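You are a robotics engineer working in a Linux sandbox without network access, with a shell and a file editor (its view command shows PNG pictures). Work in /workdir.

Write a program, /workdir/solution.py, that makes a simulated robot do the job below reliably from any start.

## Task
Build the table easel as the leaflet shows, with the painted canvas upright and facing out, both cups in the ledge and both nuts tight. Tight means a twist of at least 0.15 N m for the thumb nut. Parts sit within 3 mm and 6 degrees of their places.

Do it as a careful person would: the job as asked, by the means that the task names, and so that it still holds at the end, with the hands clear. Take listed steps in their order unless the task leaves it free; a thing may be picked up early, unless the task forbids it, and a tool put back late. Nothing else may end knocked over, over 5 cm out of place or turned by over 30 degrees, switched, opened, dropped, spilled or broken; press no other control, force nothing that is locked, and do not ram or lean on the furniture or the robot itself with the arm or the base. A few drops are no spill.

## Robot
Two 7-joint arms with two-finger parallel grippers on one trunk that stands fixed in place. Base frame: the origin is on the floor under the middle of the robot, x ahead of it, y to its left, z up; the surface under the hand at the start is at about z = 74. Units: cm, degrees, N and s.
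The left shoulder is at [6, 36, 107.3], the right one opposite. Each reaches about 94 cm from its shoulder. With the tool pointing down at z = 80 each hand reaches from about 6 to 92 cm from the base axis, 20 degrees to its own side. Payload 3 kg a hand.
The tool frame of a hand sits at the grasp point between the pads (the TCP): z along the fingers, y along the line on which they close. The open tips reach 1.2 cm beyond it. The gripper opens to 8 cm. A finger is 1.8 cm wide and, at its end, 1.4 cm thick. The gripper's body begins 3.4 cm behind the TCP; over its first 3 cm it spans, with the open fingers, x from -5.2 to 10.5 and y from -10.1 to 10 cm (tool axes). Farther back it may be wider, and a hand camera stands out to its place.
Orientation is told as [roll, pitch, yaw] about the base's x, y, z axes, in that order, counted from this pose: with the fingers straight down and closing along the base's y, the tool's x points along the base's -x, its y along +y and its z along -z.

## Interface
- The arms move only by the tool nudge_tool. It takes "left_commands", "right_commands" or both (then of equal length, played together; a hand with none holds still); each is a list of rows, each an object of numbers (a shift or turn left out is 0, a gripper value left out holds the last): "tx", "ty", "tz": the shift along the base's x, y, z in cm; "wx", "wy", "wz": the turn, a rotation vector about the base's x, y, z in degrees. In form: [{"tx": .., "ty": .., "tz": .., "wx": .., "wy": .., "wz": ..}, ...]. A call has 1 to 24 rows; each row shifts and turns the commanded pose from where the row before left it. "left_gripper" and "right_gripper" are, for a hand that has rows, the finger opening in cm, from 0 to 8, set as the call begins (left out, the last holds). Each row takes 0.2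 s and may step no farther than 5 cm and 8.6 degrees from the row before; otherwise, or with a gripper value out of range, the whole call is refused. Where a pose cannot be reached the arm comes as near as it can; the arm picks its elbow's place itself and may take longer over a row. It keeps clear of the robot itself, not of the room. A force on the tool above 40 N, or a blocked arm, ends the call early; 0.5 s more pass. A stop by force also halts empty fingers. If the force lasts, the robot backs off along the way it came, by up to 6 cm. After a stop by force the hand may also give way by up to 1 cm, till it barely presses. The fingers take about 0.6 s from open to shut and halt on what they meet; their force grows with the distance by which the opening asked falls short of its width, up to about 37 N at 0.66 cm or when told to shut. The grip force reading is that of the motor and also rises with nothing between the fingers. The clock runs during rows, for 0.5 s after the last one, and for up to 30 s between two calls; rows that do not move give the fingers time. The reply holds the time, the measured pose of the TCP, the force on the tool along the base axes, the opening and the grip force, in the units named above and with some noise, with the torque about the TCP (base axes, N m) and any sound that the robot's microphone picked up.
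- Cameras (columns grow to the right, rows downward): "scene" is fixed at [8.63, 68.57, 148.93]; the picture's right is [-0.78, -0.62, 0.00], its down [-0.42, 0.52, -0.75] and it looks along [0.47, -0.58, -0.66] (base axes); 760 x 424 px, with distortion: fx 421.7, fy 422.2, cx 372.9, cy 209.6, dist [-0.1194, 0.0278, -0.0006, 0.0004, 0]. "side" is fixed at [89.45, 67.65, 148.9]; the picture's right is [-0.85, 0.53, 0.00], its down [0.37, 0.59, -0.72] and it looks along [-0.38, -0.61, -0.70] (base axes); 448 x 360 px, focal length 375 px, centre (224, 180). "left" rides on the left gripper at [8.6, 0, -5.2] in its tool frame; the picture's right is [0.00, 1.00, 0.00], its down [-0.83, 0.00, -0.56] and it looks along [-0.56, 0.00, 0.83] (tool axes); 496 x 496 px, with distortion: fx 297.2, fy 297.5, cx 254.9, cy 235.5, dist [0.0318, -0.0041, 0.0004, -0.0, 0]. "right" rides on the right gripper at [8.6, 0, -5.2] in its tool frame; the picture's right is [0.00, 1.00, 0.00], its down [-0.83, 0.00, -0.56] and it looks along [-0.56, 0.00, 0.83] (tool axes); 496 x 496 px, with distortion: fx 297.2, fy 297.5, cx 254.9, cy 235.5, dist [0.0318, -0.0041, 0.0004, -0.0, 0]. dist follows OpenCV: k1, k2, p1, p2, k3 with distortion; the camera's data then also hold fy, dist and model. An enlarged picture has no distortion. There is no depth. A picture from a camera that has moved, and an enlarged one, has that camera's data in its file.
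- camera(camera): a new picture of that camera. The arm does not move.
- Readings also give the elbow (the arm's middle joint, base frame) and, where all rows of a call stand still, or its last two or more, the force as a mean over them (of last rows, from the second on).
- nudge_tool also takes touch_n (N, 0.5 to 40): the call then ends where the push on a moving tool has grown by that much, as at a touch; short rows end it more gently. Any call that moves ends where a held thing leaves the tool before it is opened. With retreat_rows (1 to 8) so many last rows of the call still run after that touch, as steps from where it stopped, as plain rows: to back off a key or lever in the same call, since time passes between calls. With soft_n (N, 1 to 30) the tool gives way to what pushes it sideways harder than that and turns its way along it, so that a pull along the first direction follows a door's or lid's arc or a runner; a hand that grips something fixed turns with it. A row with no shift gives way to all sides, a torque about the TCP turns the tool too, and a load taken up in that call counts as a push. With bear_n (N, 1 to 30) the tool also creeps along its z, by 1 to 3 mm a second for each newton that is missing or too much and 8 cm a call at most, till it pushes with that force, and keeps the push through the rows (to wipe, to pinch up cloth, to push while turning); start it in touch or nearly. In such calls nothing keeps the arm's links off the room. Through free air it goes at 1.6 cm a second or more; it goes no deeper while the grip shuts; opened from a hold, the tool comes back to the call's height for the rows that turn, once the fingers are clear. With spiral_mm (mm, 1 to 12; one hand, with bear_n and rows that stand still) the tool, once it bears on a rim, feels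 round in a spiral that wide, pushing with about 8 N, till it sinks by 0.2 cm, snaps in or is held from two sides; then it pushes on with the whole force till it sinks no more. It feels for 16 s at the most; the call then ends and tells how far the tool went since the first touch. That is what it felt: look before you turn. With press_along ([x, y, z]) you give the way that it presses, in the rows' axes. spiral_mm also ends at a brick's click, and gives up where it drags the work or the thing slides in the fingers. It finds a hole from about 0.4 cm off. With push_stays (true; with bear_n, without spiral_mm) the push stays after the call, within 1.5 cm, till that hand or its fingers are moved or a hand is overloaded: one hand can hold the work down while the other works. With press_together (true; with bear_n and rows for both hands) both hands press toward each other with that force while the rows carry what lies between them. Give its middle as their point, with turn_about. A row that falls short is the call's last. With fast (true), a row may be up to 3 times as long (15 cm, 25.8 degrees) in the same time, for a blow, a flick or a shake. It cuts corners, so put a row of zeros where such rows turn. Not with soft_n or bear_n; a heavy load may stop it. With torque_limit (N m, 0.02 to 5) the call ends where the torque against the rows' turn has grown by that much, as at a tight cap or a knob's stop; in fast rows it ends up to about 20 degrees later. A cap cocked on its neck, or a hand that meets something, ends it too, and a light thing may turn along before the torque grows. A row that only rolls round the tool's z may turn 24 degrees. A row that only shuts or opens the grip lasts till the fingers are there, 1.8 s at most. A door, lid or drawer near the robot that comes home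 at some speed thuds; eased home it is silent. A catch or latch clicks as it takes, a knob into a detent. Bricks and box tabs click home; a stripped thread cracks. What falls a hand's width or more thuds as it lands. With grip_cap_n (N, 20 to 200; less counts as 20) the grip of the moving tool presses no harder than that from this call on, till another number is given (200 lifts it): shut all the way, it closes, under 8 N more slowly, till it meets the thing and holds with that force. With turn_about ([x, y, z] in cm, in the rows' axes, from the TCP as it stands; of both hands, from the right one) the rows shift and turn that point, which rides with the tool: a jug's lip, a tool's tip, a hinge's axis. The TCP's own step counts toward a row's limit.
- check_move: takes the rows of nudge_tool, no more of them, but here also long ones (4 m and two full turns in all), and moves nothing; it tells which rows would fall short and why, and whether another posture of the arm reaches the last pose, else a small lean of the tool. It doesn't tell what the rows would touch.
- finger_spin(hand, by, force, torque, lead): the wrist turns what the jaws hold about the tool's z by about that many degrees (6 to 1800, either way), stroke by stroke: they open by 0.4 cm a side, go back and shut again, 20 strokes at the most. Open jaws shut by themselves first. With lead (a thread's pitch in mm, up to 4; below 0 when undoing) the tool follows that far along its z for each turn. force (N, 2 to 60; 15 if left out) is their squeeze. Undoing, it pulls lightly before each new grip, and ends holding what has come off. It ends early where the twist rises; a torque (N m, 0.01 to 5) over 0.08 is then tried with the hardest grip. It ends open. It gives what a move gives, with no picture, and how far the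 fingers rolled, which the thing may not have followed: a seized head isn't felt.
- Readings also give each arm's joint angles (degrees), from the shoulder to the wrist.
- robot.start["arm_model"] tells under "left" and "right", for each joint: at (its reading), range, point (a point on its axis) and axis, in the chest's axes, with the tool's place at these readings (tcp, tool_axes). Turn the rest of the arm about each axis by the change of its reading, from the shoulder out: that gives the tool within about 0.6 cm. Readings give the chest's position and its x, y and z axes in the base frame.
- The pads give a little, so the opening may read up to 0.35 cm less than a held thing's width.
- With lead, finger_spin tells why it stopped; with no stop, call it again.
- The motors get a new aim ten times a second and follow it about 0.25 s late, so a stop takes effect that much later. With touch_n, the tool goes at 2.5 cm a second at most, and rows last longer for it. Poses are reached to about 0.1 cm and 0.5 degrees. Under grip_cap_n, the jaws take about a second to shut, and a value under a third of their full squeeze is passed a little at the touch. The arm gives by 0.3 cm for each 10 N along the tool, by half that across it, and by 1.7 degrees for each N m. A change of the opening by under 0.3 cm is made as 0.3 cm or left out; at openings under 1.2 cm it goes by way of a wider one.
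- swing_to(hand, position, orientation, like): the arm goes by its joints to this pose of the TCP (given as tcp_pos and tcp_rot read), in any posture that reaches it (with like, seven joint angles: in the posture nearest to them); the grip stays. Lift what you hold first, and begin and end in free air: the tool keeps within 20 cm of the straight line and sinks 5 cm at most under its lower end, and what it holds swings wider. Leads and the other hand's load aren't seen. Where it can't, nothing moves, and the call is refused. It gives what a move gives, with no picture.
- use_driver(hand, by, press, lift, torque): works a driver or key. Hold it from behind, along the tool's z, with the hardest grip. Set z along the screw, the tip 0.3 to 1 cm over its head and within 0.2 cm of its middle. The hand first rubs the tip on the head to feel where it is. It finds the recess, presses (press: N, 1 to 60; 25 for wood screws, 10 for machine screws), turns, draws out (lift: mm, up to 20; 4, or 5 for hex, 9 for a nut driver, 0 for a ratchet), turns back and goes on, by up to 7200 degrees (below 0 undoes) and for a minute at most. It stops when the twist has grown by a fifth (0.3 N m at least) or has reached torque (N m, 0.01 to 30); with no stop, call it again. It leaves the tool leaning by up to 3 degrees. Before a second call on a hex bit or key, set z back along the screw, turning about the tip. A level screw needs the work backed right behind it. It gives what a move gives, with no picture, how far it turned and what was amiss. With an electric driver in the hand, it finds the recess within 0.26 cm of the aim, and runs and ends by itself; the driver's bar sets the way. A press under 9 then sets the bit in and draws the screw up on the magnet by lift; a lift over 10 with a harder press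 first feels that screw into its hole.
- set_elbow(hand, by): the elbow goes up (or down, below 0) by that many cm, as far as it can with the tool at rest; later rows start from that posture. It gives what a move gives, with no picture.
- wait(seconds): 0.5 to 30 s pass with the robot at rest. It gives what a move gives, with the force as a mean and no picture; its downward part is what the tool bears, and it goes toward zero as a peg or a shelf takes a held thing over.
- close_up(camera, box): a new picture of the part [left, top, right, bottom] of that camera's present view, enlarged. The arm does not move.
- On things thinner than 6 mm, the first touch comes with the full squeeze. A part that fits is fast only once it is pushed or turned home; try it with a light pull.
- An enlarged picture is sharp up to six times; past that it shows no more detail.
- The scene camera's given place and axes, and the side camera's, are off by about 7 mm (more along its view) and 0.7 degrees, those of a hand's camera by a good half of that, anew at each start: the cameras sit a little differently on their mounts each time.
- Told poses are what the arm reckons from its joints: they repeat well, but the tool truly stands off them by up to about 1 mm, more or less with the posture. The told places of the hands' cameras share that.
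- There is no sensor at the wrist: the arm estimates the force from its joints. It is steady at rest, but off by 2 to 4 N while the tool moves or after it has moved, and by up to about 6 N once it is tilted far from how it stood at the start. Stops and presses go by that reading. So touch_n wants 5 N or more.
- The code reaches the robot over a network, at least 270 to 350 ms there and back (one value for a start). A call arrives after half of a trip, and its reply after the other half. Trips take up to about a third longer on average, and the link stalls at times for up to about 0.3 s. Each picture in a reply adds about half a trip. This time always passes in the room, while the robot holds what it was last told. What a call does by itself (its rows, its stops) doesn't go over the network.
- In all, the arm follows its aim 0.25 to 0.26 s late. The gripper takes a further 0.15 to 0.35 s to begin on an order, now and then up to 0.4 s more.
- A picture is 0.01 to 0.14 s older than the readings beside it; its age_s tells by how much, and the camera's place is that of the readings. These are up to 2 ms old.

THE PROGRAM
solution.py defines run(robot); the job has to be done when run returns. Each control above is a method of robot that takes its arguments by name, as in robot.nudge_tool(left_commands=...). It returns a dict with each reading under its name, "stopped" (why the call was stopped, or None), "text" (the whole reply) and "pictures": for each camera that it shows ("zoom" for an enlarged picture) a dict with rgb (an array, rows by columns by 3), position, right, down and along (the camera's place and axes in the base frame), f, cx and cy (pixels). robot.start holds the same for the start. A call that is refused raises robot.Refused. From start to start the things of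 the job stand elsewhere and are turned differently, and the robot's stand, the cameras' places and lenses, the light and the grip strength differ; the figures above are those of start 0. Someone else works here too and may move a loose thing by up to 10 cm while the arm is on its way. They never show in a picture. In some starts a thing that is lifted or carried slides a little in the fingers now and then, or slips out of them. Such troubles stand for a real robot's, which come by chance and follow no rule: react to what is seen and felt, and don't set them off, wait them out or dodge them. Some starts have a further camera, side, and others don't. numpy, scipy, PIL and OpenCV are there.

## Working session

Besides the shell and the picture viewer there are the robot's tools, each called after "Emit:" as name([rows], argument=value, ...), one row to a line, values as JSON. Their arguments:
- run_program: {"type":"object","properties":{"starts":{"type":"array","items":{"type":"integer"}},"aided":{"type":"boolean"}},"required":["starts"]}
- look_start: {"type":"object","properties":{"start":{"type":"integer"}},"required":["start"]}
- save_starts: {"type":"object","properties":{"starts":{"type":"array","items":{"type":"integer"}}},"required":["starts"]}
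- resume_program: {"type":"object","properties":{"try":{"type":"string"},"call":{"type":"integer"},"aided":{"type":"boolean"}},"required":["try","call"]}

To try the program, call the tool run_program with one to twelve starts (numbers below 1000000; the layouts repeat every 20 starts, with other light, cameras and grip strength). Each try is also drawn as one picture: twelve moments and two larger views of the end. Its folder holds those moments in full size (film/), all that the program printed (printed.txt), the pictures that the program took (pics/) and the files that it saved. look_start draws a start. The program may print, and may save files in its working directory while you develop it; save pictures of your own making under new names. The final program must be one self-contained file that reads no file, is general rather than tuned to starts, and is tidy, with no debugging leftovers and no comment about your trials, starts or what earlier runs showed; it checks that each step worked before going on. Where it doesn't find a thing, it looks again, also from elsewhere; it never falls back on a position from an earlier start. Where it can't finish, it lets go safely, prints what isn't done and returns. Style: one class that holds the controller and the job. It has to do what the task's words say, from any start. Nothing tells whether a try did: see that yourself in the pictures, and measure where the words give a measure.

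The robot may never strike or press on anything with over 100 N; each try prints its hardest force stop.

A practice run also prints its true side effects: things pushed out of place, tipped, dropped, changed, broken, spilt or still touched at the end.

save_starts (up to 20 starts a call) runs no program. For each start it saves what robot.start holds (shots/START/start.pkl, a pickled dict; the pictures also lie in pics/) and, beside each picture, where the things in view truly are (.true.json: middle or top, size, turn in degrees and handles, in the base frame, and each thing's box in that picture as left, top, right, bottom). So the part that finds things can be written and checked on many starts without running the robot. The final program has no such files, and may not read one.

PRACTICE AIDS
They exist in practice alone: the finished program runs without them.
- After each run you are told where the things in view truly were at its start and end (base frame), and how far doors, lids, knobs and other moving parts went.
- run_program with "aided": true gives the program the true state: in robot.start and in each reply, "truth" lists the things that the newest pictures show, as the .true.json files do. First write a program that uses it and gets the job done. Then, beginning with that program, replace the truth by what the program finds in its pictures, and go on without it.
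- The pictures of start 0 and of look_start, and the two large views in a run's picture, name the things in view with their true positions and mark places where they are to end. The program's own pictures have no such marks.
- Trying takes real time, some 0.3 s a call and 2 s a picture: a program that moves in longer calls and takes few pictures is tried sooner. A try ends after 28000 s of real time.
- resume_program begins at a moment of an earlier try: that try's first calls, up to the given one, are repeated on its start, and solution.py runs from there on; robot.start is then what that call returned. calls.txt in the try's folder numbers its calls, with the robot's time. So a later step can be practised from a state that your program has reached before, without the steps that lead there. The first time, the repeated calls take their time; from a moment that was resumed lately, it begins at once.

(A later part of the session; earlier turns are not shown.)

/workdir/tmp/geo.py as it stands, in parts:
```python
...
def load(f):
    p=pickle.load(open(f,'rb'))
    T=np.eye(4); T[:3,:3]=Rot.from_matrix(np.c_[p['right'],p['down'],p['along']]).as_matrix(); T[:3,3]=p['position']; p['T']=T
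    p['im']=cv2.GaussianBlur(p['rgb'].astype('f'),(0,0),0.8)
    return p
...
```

Emit:
run_program(starts=[0,3,11,12,13,19])

```text
start 0: the program ran to its end; ended at 203 s after 96 calls; force stops 0; side effects: none; picture: runs/026_start0/film.png
truly, at the start (base frame, cm): easel base middle [56.8, 10.8, 76.2], turned -178.0 degrees; front stretcher middle [49.9, 28.9, 75.8], turned -88.0 degrees; upright middle [40.1, 32.1, 75.8], turned -147.0 degrees; corner brace middle [42.5, -7.4, 75.6], turned -109.0 degrees; corner brace middle [42.8, -15.0, 75.6], turned -109.0 degrees; upright middle [45.1, 32.3, 75.8], turned -147.0 degrees; corner brace middle [43.0, -22.7, 75.6], turned -109.0 degrees; corner brace middle [43.2, -30.4, 75.6], turned -109.0 degrees; canvas ledge middle [58.9, 37.8, 75.8], turned 76.0 degrees; painted canvas middle [65.0, -14.7, 82.4], turned -88.0 degrees; clamp rail middle [56.8, -14.4, 75.8], turned -88.0 degrees; dipper cup middle [59.7, -28.6, 76.6], turned 96.0 degrees; dipper cup middle [73.1, -15.4, 75.5], turned 96.0 degrees; thumb nut middle [50.2, -4.6, 75.5], turned 57.0 degrees; thumb nut middle [48.7, -13.3, 75.5], turned -3.0 degrees; folded white t-shirt middle [48.7, -51.9, 77.1], turned -89.0 degrees
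truly, at the end (base frame, cm): easel base middle [56.8, 10.8, 76.2], turned -178.0 degrees; front stretcher middle [49.9, 28.9, 75.8], turned -88.0 degrees; upright middle [40.1, 32.1, 75.8], turned -147.0 degrees; corner brace middle [42.5, -7.4, 75.6], turned -109.0 degrees; corner brace middle [42.8, -15.0, 75.6], turned -109.0 degrees; upright middle [45.1, 32.3, 75.8], turned -147.0 degrees; corner brace middle [43.0, -22.7, 75.6], turned -109.0 degrees; corner brace middle [43.2, -30.4, 75.6], turned -109.0 degrees; canvas ledge middle [58.9, 37.8, 75.8], turned 76.0 degrees; painted canvas middle [65.0, -14.7, 82.4], turned -88.0 degrees; clamp rail middle [56.8, -14.4, 75.8], turned -88.0 degrees; dipper cup middle [59.7, -28.6, 76.6], turned 96.0 degrees; dipper cup middle [73.1, -15.4, 75.5], turned 96.0 degrees; thumb nut middle [50.2, -4.6, 75.5], turned 57.0 degrees; thumb nut middle [48.7, -13.3, 75.5], turned -3.0 degrees; folded white t-shirt middle [48.7, -51.9, 77.1], turned -89.0 degrees
== -1 at call 57 cpu 37
[ 72. -15.] 0.048; [ 60. -28.] 0.038; [ 38. -45.] 0.021; [ 38. -54.] 0.019;

start 3: the program ran to its end; ended at 209 s after 100 calls; force stops 0; side effects: none; picture: runs/026_start3/film.png
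truly, at the start (base frame, cm): easel base middle [57.8, 8.9, 76.1], turned -92.0 degrees; front stretcher middle [45.1, 29.7, 75.8], turned -91.0 degrees; upright middle [35.4, 33.5, 75.8], turned -165.0 degrees; corner brace middle [35.7, -6.1, 75.6], turned -114.0 degrees; corner brace middle [35.5, -13.8, 75.6], turned -114.0 degrees; upright middle [40.4, 33.4, 75.8], turned -165.0 degrees; corner brace middle [35.3, -21.5, 75.6], turned -114.0 degrees; corner brace middle [35.1, -29.2, 75.6], turned -114.0 degrees; canvas ledge middle [53.9, 33.0, 75.8], turned -91.0 degrees; painted canvas middle [57.7, -14.6, 82.4], turned -91.0 degrees; clamp rail middle [49.6, -13.9, 75.8], turned -91.0 degrees; dipper cup middle [35.3, 1.1, 76.6], turned -85.0 degrees; dipper cup middle [40.7, -37.5, 75.5], turned -4.0 degrees; thumb nut middle [41.8, -3.8, 75.5], turned -147.0 degrees; thumb nut middle [41.9, -14.5, 75.5], turned -78.0 degrees; long grey parts board middle [46.8, 7.7, 75.0], turned -91.0 degrees
truly, at the end (base frame, cm): easel base middle [57.8, 8.9, 76.1], turned -92.0 degrees; front stretcher middle [45.1, 29.7, 75.8], turned -91.0 degrees; upright middle [35.4, 33.5, 75.8], turned -165.0 degrees; corner brace middle [35.7, -6.1, 75.6], turned -114.0 degrees; corner brace middle [35.5, -13.8, 75.6], turned -114.0 degrees; upright middle [40.4, 33.4, 75.8], turned -165.0 degrees; corner brace middle [35.3, -21.5, 75.6], turned -114.0 degrees; corner brace middle [35.1, -29.2, 75.6], turned -114.0 degrees; canvas ledge middle [53.9, 33.0, 75.8], turned -91.0 degrees; painted canvas middle [57.7, -14.6, 82.4], turned -91.0 degrees; clamp rail middle [49.6, -13.9, 75.8], turned -91.0 degrees; dipper cup middle [35.3, 1.1, 76.6], turned -85.0 degrees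; dipper cup middle [40.7, -37.5, 75.5], turned -4.0 degrees; thumb nut middle [41.8, -3.8, 75.5], turned -147.0 degrees; thumb nut middle [41.9, -14.5, 75.5], turned -78.0 degrees; folded white t-shirt middle [43.7, -52.0, 77.1], turned -89.0 degrees
== -1 at call 58 cpu 36
[36.  1.] 0.044; [ 40. -36.] 0.042; [ 52. -59.] 0.022; [ 34. -45.] 0.019;

start 11: the program ran to its end; ended at 217 s after 104 calls; force stops 0; side effects: none; picture: runs/026_start11/film.png
truly, at the start (base frame, cm): easel base middle [54.1, 23.2, 76.2], turned -94.0 degrees; front stretcher middle [45.1, 44.1, 75.8], turned -90.0 degrees; upright middle [35.4, 47.7, 75.8], turned -166.0 degrees; corner brace middle [36.3, 8.2, 75.6], turned -113.0 degrees; corner brace middle [36.3, 0.5, 75.6], turned -113.0 degrees; upright middle [40.4, 47.7, 75.8], turned -166.0 degrees; corner brace middle [36.2, -7.2, 75.6], turned -113.0 degrees; corner brace middle [36.1, -14.9, 75.6], turned -113.0 degrees; canvas ledge middle [55.2, 47.3, 75.8], turned -90.0 degrees; painted canvas middle [58.5, 0.0, 82.4], turned -90.0 degrees; clamp rail middle [50.3, 0.6, 75.8], turned -90.0 degrees; dipper cup middle [56.0, -15.2, 76.6], turned -66.0 degrees; dipper cup middle [66.9, 10.9, 75.5], turned -90.0 degrees; thumb nut middle [43.3, 8.6, 75.5], turned 90.0 degrees; thumb nut middle [43.2, 2.6, 75.5], turned 90.0 degrees; long grey parts board middle [47.2, 22.1, 75.0], turned -90.0 degrees
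truly, at the end (base frame, cm): easel base middle [54.1, 23.2, 76.2], turned -94.0 degrees; front stretcher middle [45.1, 44.1, 75.8], turned -90.0 degrees; upright middle [35.4, 47.7, 75.8], turned -166.0 degrees; corner brace middle [36.3, 8.2, 75.6], turned -113.0 degrees; corner brace middle [36.3, 0.5, 75.6], turned -113.0 degrees; upright middle [40.4, 47.7, 75.8], turned -166.0 degrees; corner brace middle [36.2, -7.2, 75.6], turned -113.0 degrees; corner brace middle [36.1, -14.9, 75.6], turned -113.0 degrees; canvas ledge middle [55.2, 47.3, 75.8], turned -90.0 degrees; painted canvas middle [58.5, 0.0, 82.4], turned -90.0 degrees; clamp rail middle [50.3, 0.6, 75.8], turned -90.0 degrees; dipper cup middle [56.0, -15.2, 76.6], turned -66.0 degrees; dipper cup middle [66.9, 10.9, 75.5], turned -90.0 degrees; thumb nut middle [43.3, 8.6, 75.5], turned 90.0 degrees; thumb nut middle [43.2, 2.6, 75.5], turned 90.0 degrees; folded white t-shirt middle [43.7, -37.0, 77.1], turned -89.0 degrees
== -1 at call 59 cpu 35
[66. 11.] 0.032; [ 56. -15.] 0.031; [ 54. -31.] 0.019; [ 34. -29.] 0.013;

start 12: the program ran to its end; ended at 192 s after 97 calls; force stops 0; side effects: none; picture: runs/026_start12/film.png
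truly, at the start (base frame, cm): easel base middle [44.4, 17.8, 76.2], turned -88.0 degrees; front stretcher middle [46.2, 40.0, 75.8], turned -90.0 degrees; upright middle [36.5, 43.5, 75.8], turned -130.0 degrees; corner brace middle [37.8, 4.0, 75.6], turned -109.0 degrees; corner brace middle [37.8, -3.7, 75.6], turned -109.0 degrees; upright middle [41.5, 43.5, 75.8], turned -130.0 degrees; corner brace middle [37.8, -11.4, 75.6], turned -109.0 degrees; corner brace middle [37.8, -19.1, 75.6], turned -109.0 degrees; canvas ledge middle [64.9, 34.2, 75.6], turned -77.0 degrees; painted canvas middle [60.0, -4.0, 82.4], turned -90.0 degrees; clamp rail middle [51.8, -3.5, 75.8], turned -90.0 degrees; dipper cup middle [65.2, 2.0, 76.1], turned 24.0 degrees; dipper cup middle [49.9, -15.9, 76.6], turned -152.0 degrees; thumb nut middle [43.5, 5.2, 75.5], turned 121.0 degrees; thumb nut middle [44.7, -1.5, 75.5], turned 90.0 degrees; yellow t-shirt middle [70.7, -40.4, 76.8], its own corners (two of the hem, then the upper outer ends) [[77.0, -42.2, 74.2], [74.1, -33.5, 74.2], [71.1, -30.8, 74.1], [75.1, -48.6, 74.1]], the middle of its top edge [60.7, -38.3, 74.2], 20% lying open
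truly, at the end (base frame, cm): easel base middle [44.4, 17.8, 76.2], turned -88.0 degrees; front stretcher middle [46.2, 40.0, 75.8], turned -90.0 degrees; upright middle [36.5, 43.5, 75.8], turned -130.0 degrees; corner brace middle [37.8, 4.0, 75.6], turned -109.0 degrees; corner brace middle [37.8, -3.7, 75.6], turned -109.0 degrees; upright middle [41.5, 43.5, 75.8], turned -130.0 degrees; corner brace middle [37.8, -11.4, 75.6], turned -109.0 degrees; corner brace middle [37.8, -19.1, 75.6], turned -109.0 degrees; canvas ledge middle [64.9, 34.2, 75.6], turned -77.0 degrees; painted canvas middle [60.0, -4.0, 82.4], turned -90.0 degrees; clamp rail middle [51.8, -3.5, 75.8], turned -90.0 degrees; dipper cup middle [65.2, 2.0, 76.1], turned 24.0 degrees; dipper cup middle [49.9, -15.9, 76.6], turned -152.0 degrees; thumb nut middle [43.5, 5.2, 75.5], turned 121.0 degrees; thumb nut middle [44.7, -1.5, 75.5], turned 90.0 degrees; folded white t-shirt middle [43.7, -42.0, 77.1], turned -89.0 degrees
== -1 at call 57 cpu 35
[ 50. -16.] 0.031; [ 54. -36.] 0.017; [ 54. -48.] 0.012; [28. 55.] 0.012;

start 13: the program ran to its end; ended at 199 s after 100 calls; force stops 0; side effects: none; picture: runs/026_start13/film.png
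truly, at the start (base frame, cm): easel base middle [68.6, 21.3, 76.2], turned 13.0 degrees; front stretcher middle [56.9, 44.0, 75.8], turned -90.0 degrees; upright middle [47.2, 47.5, 75.8], turned -155.0 degrees; corner brace middle [48.4, 8.0, 75.6], turned -111.0 degrees; corner brace middle [48.4, 0.3, 75.6], turned -111.0 degrees; upright middle [52.2, 47.5, 75.8], turned -155.0 degrees; corner brace middle [48.4, -7.4, 75.6], turned -111.0 degrees; corner brace middle [48.4, -15.1, 75.6], turned -111.0 degrees; canvas ledge middle [65.1, 49.1, 75.8], turned -100.0 degrees; painted canvas middle [70.7, 0.0, 82.4], turned -90.0 degrees; clamp rail middle [62.5, 0.5, 75.8], turned -90.0 degrees; dipper cup middle [52.5, 25.6, 76.6], turned -153.0 degrees; dipper cup middle [56.2, -22.9, 75.5], turned -1.0 degrees; thumb nut middle [53.6, 0.9, 75.5], turned 60.0 degrees; thumb nut middle [48.8, 17.8, 75.5], turned 47.0 degrees; long grey parts board middle [59.2, 22.0, 75.0], turned -90.0 degrees
truly, at the end (base frame, cm): easel base middle [68.6, 21.3, 76.2], turned 13.0 degrees; front stretcher middle [56.9, 44.0, 75.8], turned -90.0 degrees; upright middle [47.2, 47.5, 75.8], turned -155.0 degrees; corner brace middle [48.4, 8.0, 75.6], turned -111.0 degrees; corner brace middle [48.4, 0.3, 75.6], turned -111.0 degrees; upright middle [52.2, 47.5, 75.8], turned -155.0 degrees; corner brace middle [48.4, -7.4, 75.6], turned -111.0 degrees; corner brace middle [48.4, -15.1, 75.6], turned -111.0 degrees; canvas ledge middle [65.1, 49.1, 75.8], turned -100.0 degrees; painted canvas middle [70.7, 0.0, 82.4], turned -90.0 degrees; clamp rail middle [62.5, 0.5, 75.8], turned -90.0 degrees; dipper cup middle [52.5, 25.6, 76.6], turned -153.0 degrees; dipper cup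 middle [56.2, -22.9, 75.5], turned -1.0 degrees; thumb nut middle [53.6, 0.9, 75.5], turned 60.0 degrees; thumb nut middle [48.8, 17.8, 75.5], turned 47.0 degrees; folded white t-shirt middle [53.7, -37.0, 77.1], turned -89.0 degrees
== -1 at call 57 cpu 36
[ 56. -22.] 0.025; [53. 26.] 0.019; [ 63. -31.] 0.014; [38. 57.] 0.012;

start 19: the program ran to its end; ended at 214 s after 102 calls; force stops 0; side effects: none; picture: runs/026_start19/film.png
truly, at the start (base frame, cm): easel base middle [46.2, 22.0, 76.2], turned -90.0 degrees; front stretcher middle [41.9, 44.0, 75.8], turned -90.0 degrees; upright middle [32.2, 47.5, 75.8], turned -165.0 degrees; corner brace middle [33.4, 8.0, 75.6], turned -111.0 degrees; corner brace middle [33.4, 0.3, 75.6], turned -111.0 degrees; upright middle [37.2, 47.5, 75.8], turned -165.0 degrees; corner brace middle [33.4, -7.4, 75.6], turned -111.0 degrees; corner brace middle [33.4, -15.1, 75.6], turned -111.0 degrees; canvas ledge middle [60.4, 44.9, 75.7], turned -178.0 degrees; painted canvas middle [55.7, 0.0, 82.4], turned -90.0 degrees; clamp rail middle [47.5, 0.5, 75.8], turned -90.0 degrees; dipper cup middle [27.3, 15.9, 75.7], turned -2.0 degrees; dipper cup middle [46.1, -12.1, 76.6], turned 54.0 degrees; thumb nut middle [40.4, 8.5, 75.5], turned 90.0 degrees; thumb nut middle [40.4, 2.5, 75.5], turned 90.0 degrees; long grey parts board middle [44.2, 22.0, 75.0], turned -90.0 degrees
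truly, at the end (base frame, cm): easel base middle [46.2, 22.0, 76.2], turned -90.0 degrees; front stretcher middle [41.9, 44.0, 75.8], turned -90.0 degrees; upright middle [32.2, 47.5, 75.8], turned -165.0 degrees; corner brace middle [33.4, 8.0, 75.6], turned -111.0 degrees; corner brace middle [33.4, 0.3, 75.6], turned -111.0 degrees; upright middle [37.2, 47.5, 75.8], turned -165.0 degrees; corner brace middle [33.4, -7.4, 75.6], turned -111.0 degrees; corner brace middle [33.4, -15.1, 75.6], turned -111.0 degrees; canvas ledge middle [60.4, 44.9, 75.7], turned -178.0 degrees; painted canvas middle [55.7, 0.0, 82.4], turned -90.0 degrees; clamp rail middle [47.5, 0.5, 75.8], turned -90.0 degrees; dipper cup middle [27.3, 15.9, 75.7], turned -2.0 degrees; dipper cup middle [46.1, -12.1, 76.6], turned 54.0 degrees; thumb nut middle [40.4, 8.5, 75.5], turned 90.0 degrees; thumb nut middle [40.4, 2.5, 75.5], turned 90.0 degrees; folded white t-shirt middle [38.7, -37.0, 77.1], turned -89.0 degrees
== -1 at call 57 cpu 35
[ 46. -12.] 0.037; [28. 16.] 0.024; [ 49. -31.] 0.014; [ 29. -29.] 0.011;
```

```bash
cd /workdir && python3 - <<'E'
import pickle,cv2,numpy as np
rows=[]
for s in (0,3,11,12,13,19):
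    d=f'runs/026_start{s}'; row=[]
    for spot,score,ns in pickle.load(open(d+'/cups.pkl','rb'))[:2]:
        for k in range(3):
            im=np.zeros((270,270,3),np.uint8)
            if k<len(ns): im=cv2.resize(np.ascontiguousarray(pickle.load(open(f'{d}/v{ns[k]:03d}.pkl','rb'))[1]['rgb'][::-1,::-1,::-1]),(270,270),interpolation=cv2.INTER_AREA)
            cv2.putText(im,f'{s} {spot[:2].round()}',(3,14),0,.5,(0,0,255)); row.append(im)
    rows.append(np.hstack(row))
cv2.imwrite('tmp/a.png',np.vstack(rows))
E
```

```text
(no output)
```

View /workdir/tmp/a.png

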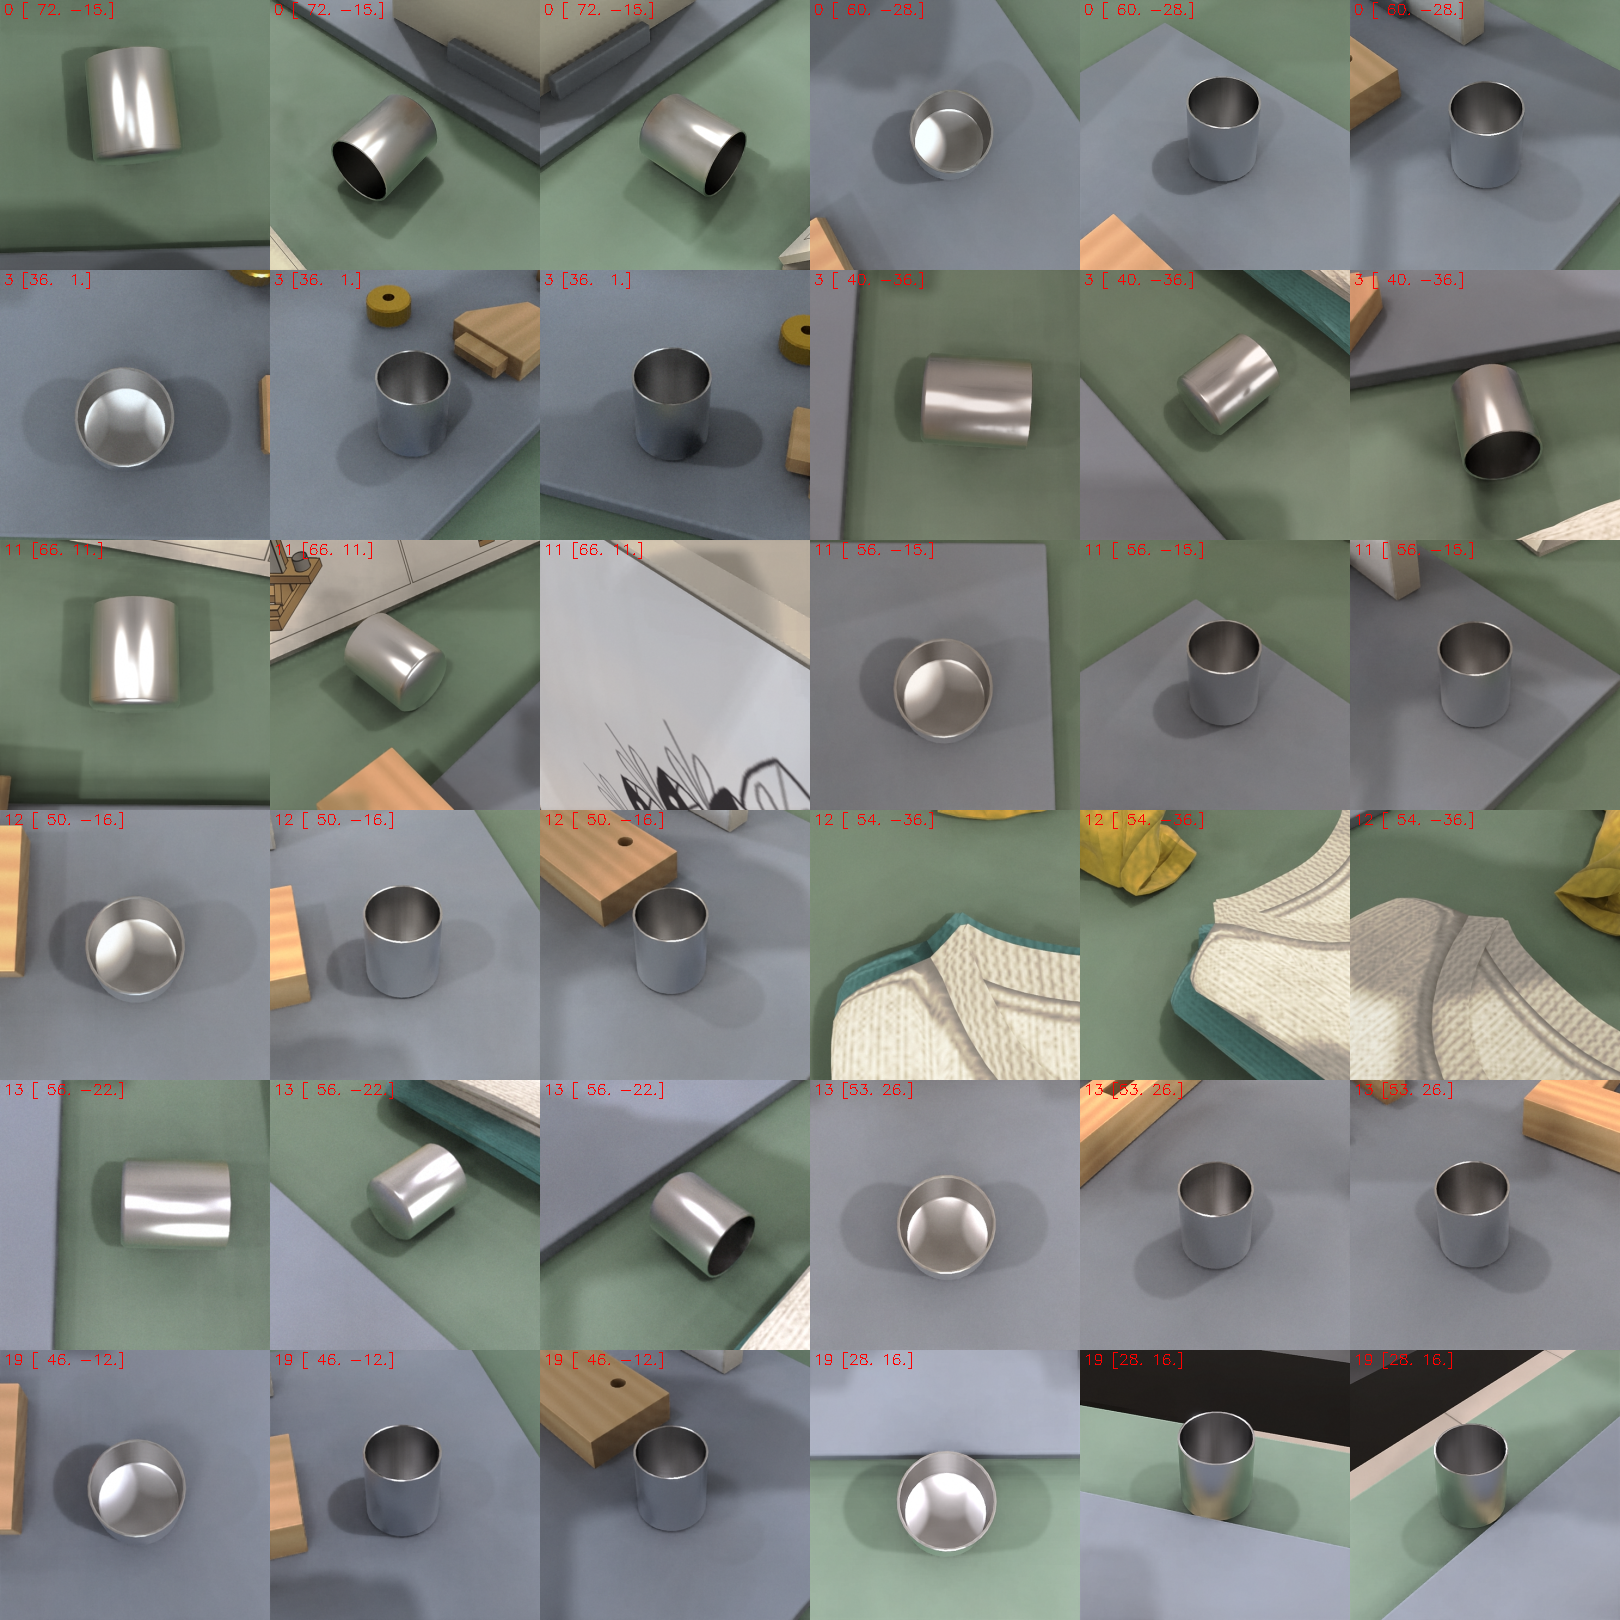

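```bash
cd /workdir && wc -l src/*.py && cat src/a_model.py
```

```text
  311 src/a_model.py
  274 src/b_motion.py
    5 src/build.py
  210 src/c_vision.py
  187 src/d_find.py
   21 src/devtools.py
  147 src/e_plan.py
  300 src/f_handle.py
   68 src/g_job.py
   18 src/x_cups.py
  102 src/x_dev.py
   15 src/x_run1.py
   14 src/x_survey.py
   18 src/x_t.py
 1690 total
"""Builds the table easel with two arms, guided by the hand cameras and by touch.

Lengths are in cm, angles in degrees, forces in N. A pose is a 4 x 4 matrix. The easel's axes
are x across, y to the back and z up, and each part has these axes once it is in its place.
"""
import itertools
from types import SimpleNamespace as Record

import cv2
import numpy as np
from scipy import ndimage
from scipy.spatial import ConvexHull
from scipy.spatial.transform import Rotation

X, Y, Z = np.eye(3)
HANDS = ("left", "right")
OTHER = {"left": "right", "right": "left"}
SIDE = {"left": 1, "right": -1}
TOOL_DOWN = np.diag([-1.0, 1.0, -1.0, 1.0])
TABLE_TOP = 74.0
BOARD_THICKNESS = 0.9
BACK_OFF = 8.0
DOWNWARD = [0, 0, -1]
NUT_TORQUE = 0.23
CELL = 0.35
GRID_SIZE = (260, 420)
GRID = (12 + CELL * np.arange(GRID_SIZE[0]), -62 + CELL * np.arange(GRID_SIZE[1]))
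SURVEY_SPOTS = {"left": [(42, 46, 121), (62, 38, 121), (42, 14, 121)],
                "right": [(42, -20, 121), (62, -26, 121), (57, -3, 120)]}
SURVEY_SHIFTS = [(0, 0, 0), (5, 6, 0), (-6, -7, 0), (0, 0, 0), (9, -4, 0), (-4, 8, 0)]


# ---------------------------------------------------------------- poses

def pose(shift=(0, 0, 0), turn=(0, 0, 0)):
    """The pose with this origin and this rotation vector."""
    matrix = np.eye(4)
    matrix[:3, :3] = cv2.Rodrigues(np.radians(np.array(turn, float)))[0]
    matrix[:3, 3] = shift
    return matrix


def inverse(frame):
    return np.linalg.inv(frame)


def apply(frame, points):
    return np.asarray(points, float) @ frame[:3, :3].T + frame[:3, 3]


def length(vector):
    return np.linalg.norm(vector, axis=-1)


def unit(vector):
    vector = np.asarray(vector, float)
    return vector / np.maximum(length(vector), 1e-9)[..., None]


def shifted(frame, shift):
    return pose(shift) @ frame


def placed_at(frame, origin):
    return shifted(frame, origin - frame[:3, 3])


def difference(start, end):
    """The shift and the rotation vector that lead from one pose to another."""
    turn = Rotation.from_matrix(end[:3, :3] @ start[:3, :3].T).as_rotvec(degrees=True)
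    return end[:3, 3] - start[:3, 3], turn


def between(start, end, share):
    shift, turn = difference(start, end)
    return placed_at(pose(turn=turn * share) @ start, start[:3, 3] + shift * share)


def swing(start, end):
    """The smallest rotation vector that turns one direction into another."""
    axis = np.cross(start, end)
    return unit(axis) * np.degrees(np.arctan2(length(axis), np.dot(start, end)))


def frame_of(origin, z_axis, x_towards):
    z_axis = unit(z_axis)
    y_axis = unit(np.cross(z_axis, x_towards))
    matrix = np.eye(4)
    matrix[:3] = np.column_stack([np.cross(y_axis, z_axis), y_axis, z_axis, origin])
    return matrix


def heading(frame):
    return np.degrees(np.arctan2(frame[1, 0], frame[0, 0]))


# ---------------------------------------------------------------- shapes

def solid(corners):
    """A convex body: its corners, its planes and its edges with their two face normals."""
    corners = np.unique(np.round(corners, 5), axis=0)
    hull = ConvexHull(corners)
    edges = []
    for face, neighbours in enumerate(hull.neighbors):
        for k, other in enumerate(neighbours):
            normals = hull.equations[[face, other], :3]
            if other > face and normals[0] @ normals[1] < 0.9999:
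                edges.append((*corners[np.delete(hull.simplices[face], k)], *normals))
    return Record(corners=corners, planes=np.unique(hull.equations.round(4), axis=0),
                  edges=edges, faces=corners[hull.simplices])


def rectangle(x, y, width, depth):
    return np.array([x, y]) + np.array([[-1, -1], [1, -1], [1, 1], [-1, 1]]) * [width, depth] / 2


def circle(x, y, radius, sides=24):
    angles = np.arange(sides) * 2 * np.pi / sides
    return np.column_stack([x + radius * np.cos(angles), y + radius * np.sin(angles)])


def prism(outline, bottom, top, bevels=(0, 0), frame=np.eye(4)):
    """A solid over an outline, with its lower and upper end bevelled."""
    middle, half = outline.mean(0), np.ptp(outline, axis=0) / 2
    levels = [(bottom, bevels[0]), (bottom + bevels[0], 0), (top - bevels[1], 0), (top, bevels[1])]
    return solid(apply(frame, [[*(middle + (point - middle) * (1 - inset / half)), z]
                               for z, inset in levels for point in outline]))


def rim(outline, z, facing=1):
    """The edges round a hole in a level face."""
    points = np.column_stack([outline, np.full(len(outline), z)])
    return [(a, b, facing * Z, facing * Z) for a, b in zip(points, np.roll(points, 1, axis=0))]


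def depth_in(planes, points):
    """How far points lie outside a convex body; below zero inside."""
    return (points @ planes[:, :3].T + planes[:, 3]).max(axis=1)


def surface_points(solids, spacing=0.7):
    points = []
    for a, b, c in np.concatenate([body.faces for body in solids]):
        steps = int(max(length(b - a), length(c - a), length(c - b)) / spacing) + 1
        u, v = np.mgrid[:steps + 1, :steps + 1].reshape(2, -1) / steps
        points.append((a + np.outer(u, b - a) + np.outer(v, c - a))[u + v <= 1.001])
    points = np.concatenate(points)
    keep = np.unique(np.round(points / spacing), axis=0, return_index=True)[1]
    return np.concatenate([points[keep]] + [body.corners for body in solids])


def shape(solids, rims=(), plain=(), colour=None, peeks=((6, 0), (2, 0)), **more):
    """A part's model: points on the edges that a camera can find, and its bulk.

    Plain solids add to the bulk but give no edges.
    """
    bodies = list(solids) + list(plain)
    edges = [(body, edge) for body in solids for edge in body.edges] + [(None, e) for e in rims]
    rows = []
    for number, (owner, (a, b, first, second)) in enumerate(edges):
        count = int(np.ceil(length(b - a) / min(0.6, 0.2 + 0.03 * length(b - a))))
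        points = a + np.outer((np.arange(count) + 0.5) / count, b - a)
        for body in bodies:
            if owner is not None and body is not owner:
                points = points[depth_in(body.planes, points) > 0.07]
        rows += [[*p, *unit(b - a), *first, *second, number] for p in points]
    rows = np.array(rows)
    corners = np.concatenate([body.corners for body in bodies])
    normals = rows[:, 6:12].reshape(-1, 2, 3)
    bend = (normals[:, 0] * normals[:, 1]).sum(1)
    return Record(solids=bodies, points=rows[:, :3], along=rows[:, 3:6], normals=normals,
                  edge=rows[:, 12].astype(int), sharp=(bend < 0.8) | (bend > 0.9999),
                  corners=corners, middle=(corners.min(0) + corners.max(0)) / 2,
                  size=length(np.ptp(corners, axis=0)), colour=colour, peeks=peeks, **more)


def gripper_solids(opening):
    """The hand in its tool frame; the first two solids are the finger tips."""
    solids = [prism(rectangle(0, s * (opening / 2 + 0.7), 1.8, 1.4), -0.95, 1.2) for s in (-1, 1)]
    for s in (-1, 1):
        solids.append(solid([[x, s * (opening / 2 + y), z] for x in (-0.95, 0.95) for y, z in
                             [(0.7, -0.9), (1.4, -0.9), (2.6, -2.4), (2.6, -3.4), (1.2, -3.4)]]))
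    return solids + HAND_BODY


HAND_BODY = [
    prism(rectangle(0, 0, 3.9, 20.6), -11.2, -3.4),
    prism(rectangle(-4.05, 0, 2.4, 3.4), -8.2, -4.45),
    prism(rectangle(0, 0.7, 4.6, 19.6), -15.3, -11.2),
    prism(circle(0, 0, 4.7, 10), -25.0, -11.0),
    prism(rectangle(0, 0, 1.1, 1.1), 0, 5.8, frame=pose((2.8, 0, -9.7), (0, 69, 0))),
    prism(rectangle(0, 0, 2.8, 2.9), -1.2, 1.2, frame=pose((9.0, 0, -6.75), (0, -34, 0))),
]


def grasp(point, approach, camera_side, tilt, width, dislike=0):
    """A hold on a part: the tool's pose in the part's frame, and the width between the pads.

    A tilt above zero raises the camera away from the part, one below zero lowers it.
    """
    frame = frame_of(point, approach, camera_side) @ pose(turn=(0, tilt, 0))
    return Record(frame=frame, width=width, play=1.6, dislike=dislike)


def part_shapes():
    """The parts as the leaflet names them.

    rests: the part's axes that can point up when it lies loose; turns: turns about z that
    leave it the same; grasps: holds that can put it in its place; lifts: further holds that
    only get it off the table; lead: how far it goes in; peeks: how far back and to the front
    of its seat the hand holds it to see past it.
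    """
    both = (-1, 1)
    quarters = [pose(turn=(0, 0, angle))[:3, :3] for angle in (0, 90, 180, 270)]
    twelfths = [pose(turn=(0, 0, angle))[:3, :3] for angle in range(0, 360, 30)]
    holes = [(0, 1.28, 1.28), (-3.1, 0.88, 2.68), (3.1, 0.88, 2.68), (-7.7, 1.08, 1.08)]
    brace_side = np.array([[-2.2, 0], [2.1, 0], [2.1, 4], [-0.4, 4], [-2.2, 1]])
    return {
        "base": shape(
            [prism(rectangle(6 * s, 0, 3, 19), 0, 2.6) for s in both],
            [e for s in both for y, w, d in holes for e in rim(rectangle(6 * s, y, w, d), 2.6)],
            [prism(rectangle(0, 0, 9, 3.2), 0, 2.2), prism(rectangle(0, 7.8, 9, 2.4), 0, 2.2)],
            "warm", count=1, rests=[Z], turns=[0], lead=0, lifts=[],
            grasps=[grasp((0, 0, 1.5), -Z, s * X, 0, 3.2) for s in both]
            + [grasp((6 * r, y, 1.5), -Z, s * Y, 0, 3, 0.2) for r in both for s in both
               for y in (-3, 3.4)]),
        "stretcher": shape(
            [prism(rectangle(0, 0, 15, 1.8), 0, 1.6, (0.05, 0.05))]
            + [prism(rectangle(6 * s, 0, 1, 1), -1, 0, (0.12, 0)) for s in both],
            colour="warm", count=1, rests=[Y, Z, -Z], turns=[0, 180], lead=1.0,
            grasps=[grasp((0, 0, 1.2), -Z, s * X, 0, 1.8) for s in both],
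            lifts=[grasp((3.8 * s, 0.75 * up, 0.8), -up * Y, -s * X, tilt, 1.6)
                   for tilt in (35, 25) for s in both for up in both]
            + [grasp((x, 0.75 * up, 0.8), -up * Y, s * X, 0, 1.6)
               for x in (-3, 0, 3) for s in both for up in both]
            + [grasp((3.8 * s, 0, 0.05), Z, -s * X, 25, 1.8) for s in both]),
        "upright": shape(
            [prism(rectangle(0, 0, 1.8, 1.8), 0, 19.8, (0.05, 0.2)),
             prism(rectangle(0, 0, 1.2, 1.2), -1.6, 0, (0.14, 0))],
            plain=[prism(circle(0, 0, 0.12, 4), 19.8, 22.6)],
            colour="warm", count=2, rests=[Y], turns=[0, 90, 180, 270], lead=1.6,
            lifts=[grasp((0, 0.75, z), -Y, s * Z, 0, 1.8, abs(z - 10) / 10)
                   for z in (5, 10, 15) for s in both],
            grasps=[grasp(q @ (0, 0.75, 8), q @ -Y, -Z, tilt, 1.8)
                    for tilt in (30, 20) for q in quarters]),
        "brace": shape(
            [solid([[0.7 * s, y, z] for s in both for y, z in brace_side]),
             prism(rectangle(0, 0, 0.8, 2.6), -1, 0, (0.12, 0))],
            colour="warm", count=4, rests=[X, -X, -Y, -Z], turns=[0], lead=1.0,
            grasps=[grasp((0, -0.25, 2.8), -Z, -Y, -34, 1.4)],
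            lifts=[grasp((0.8 * s, -0.05, 0.6), -s * X, side * Z, tilt, 4.3)
                   for side, tilt in ((-1, -12), (-1, -3), (1, 0)) for s in both]
            + [grasp((0.8 * s, 0.45, 1.5), -s * X, r * Y, 0, 5, 0.5) for s in both for r in both]
            + [grasp((0, 0, 1.6), Y, Z, 0, 1.4), grasp((0, 0.8, 0.8), Z, Y, 0, 1.4)]),
        "ledge": shape(
            [prism(rectangle(0, 0, 27, 5.6), 0, 1.8)],
            rim(rectangle(0, -1.15, 15.2, 1.7), 1.8)
            + [e for s in both for e in rim(circle(11 * s, 0, 1.6), 1.8)
               + rim(rectangle(6 * s, 1, 1.92, 1.92), 1.8)
               + rim(rectangle(6 * s, 1, 1.92, 1.92), 0, -1)],
            colour="warm", count=1, rests=[Z], turns=[0], lead=18.5,
            lifts=[grasp((x, 0, 1.6), -Z, s * X, 0, 5.6, abs(x) / 10)
                   for x in (-8, -4, 0, 4, 8) for s in both],
            grasps=[grasp((10.6 * s, 0, 1.7), -Z, s * X, -25, 5.6) for s in both]),
        "canvas": shape(
            [prism(rectangle(0, 0, 15, 1.6), 0, 15)],
            colour="white", count=1, rests=[Z], turns=[0], lead=0.6, lifts=[],
            peeks=((6, 3.6), (2, 1.8)),
            grasps=[grasp((1.5 * s, 0, 13.9), -Z, s * X, 0, 1.6) for s in both]),
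        "rail": shape(
            [prism(rectangle(0, 0, 17, 5), 0, 1.8)],
            [e for s in both for z, facing in ((1.8, 1), (0, -1))
             for e in rim(circle(6 * s, 1.2, 0.42, 16), z, facing)],
            colour="warm", count=1, rests=[Z], turns=[0], lead=3.0, lifts=[],
            peeks=((5, 8), (1, 5)),
            grasps=[grasp((x, 0, 1.5), -Z, s * X, 0, 5, abs(x) / 5)
                    for x in (-4, -2, 0, 2, 4) for s in both]),
        "nut": shape(
            [prism(circle(0, 0, 1.23), 0, 1.2, (0.08, 0.08))], rim(circle(0, 0, 0.335, 12), 1.2),
            colour="warm", count=2, rests=[Z], turns=range(0, 360, 30), lead=1.2, lifts=[],
            grasps=[grasp((0, 0, 1.45), -Z, q @ X, 0, 2.45) for q in twelfths]),
        "cup": shape(
            [prism(circle(0, 0, 1.5), 0, 3.4)], rim(circle(0, 0, 1.4), 3.4),
            count=2, rests=[Z, X, -Z], turns=range(0, 360, 30), lead=1.0,
            lifts=[grasp(2.4 * Z, -Z, q @ X, 0, 3) for q in twelfths]
            + [grasp(1.7 * Z, -X, s * Z, 0, 3) for s in both],
            grasps=[grasp((offset * q @ X) + 2.4 * Z, -Z, q @ X, tilt, 3)
                    for tilt, offset in ((-30, 0), (-48, 0.15)) for q in twelfths]),
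    }


SHAPES = part_shapes()
KINDS = ("canvas", "base", "ledge", "rail", "upright", "stretcher", "brace", "nut")
SHAPES["board"] = shape([prism(rectangle(0, 0, 82, 30), 0, BOARD_THICKNESS)], turns=[0, 180])
SHAPES["leaflet"] = shape([solid([[x, y, z] for x in (-21, 21) for y, z in
                                  [(0, 0), (13, 26.5), (19.3, 0)]])], turns=[0])
SHAPES["holder"] = shape([prism(rectangle(0, 0, 7, 3), 0, 1)])
SHAPES["stud"] = shape([prism(circle(0, 0, 0.3, 16), 21.4, 22.6, (0, 0.12))], colour="warm")
SHAPES["stud"].sharp[:] = False
WORK_SPACE = prism(rectangle(0, 0, 31, 25), -2, 10)

# The leaflet's steps, each with its part's pose on the base.
STEPS = (
    [("stretcher", pose((0, -7.7, 2.6)))]
    + [("upright", pose((x, 0, 2.6))) for x in (6, -6)]
    + [("brace", pose((x, 0, 2.6), (0, 0, yaw)) @ pose((0, -3.1, 0)))
       for yaw in (0, 180) for x in (6, -6)]
    + [("ledge", pose((0, -1, 6.6))), ("canvas", pose((0, -2.15, 7.8))),
       ("rail", pose((0, -1.2, 22.2)))]
    + [("nut", pose((x, 0, 24.0))) for x in (6, -6)]
    + [("cup", pose((x, -1, 7.4))) for x in (11, -11)])
```

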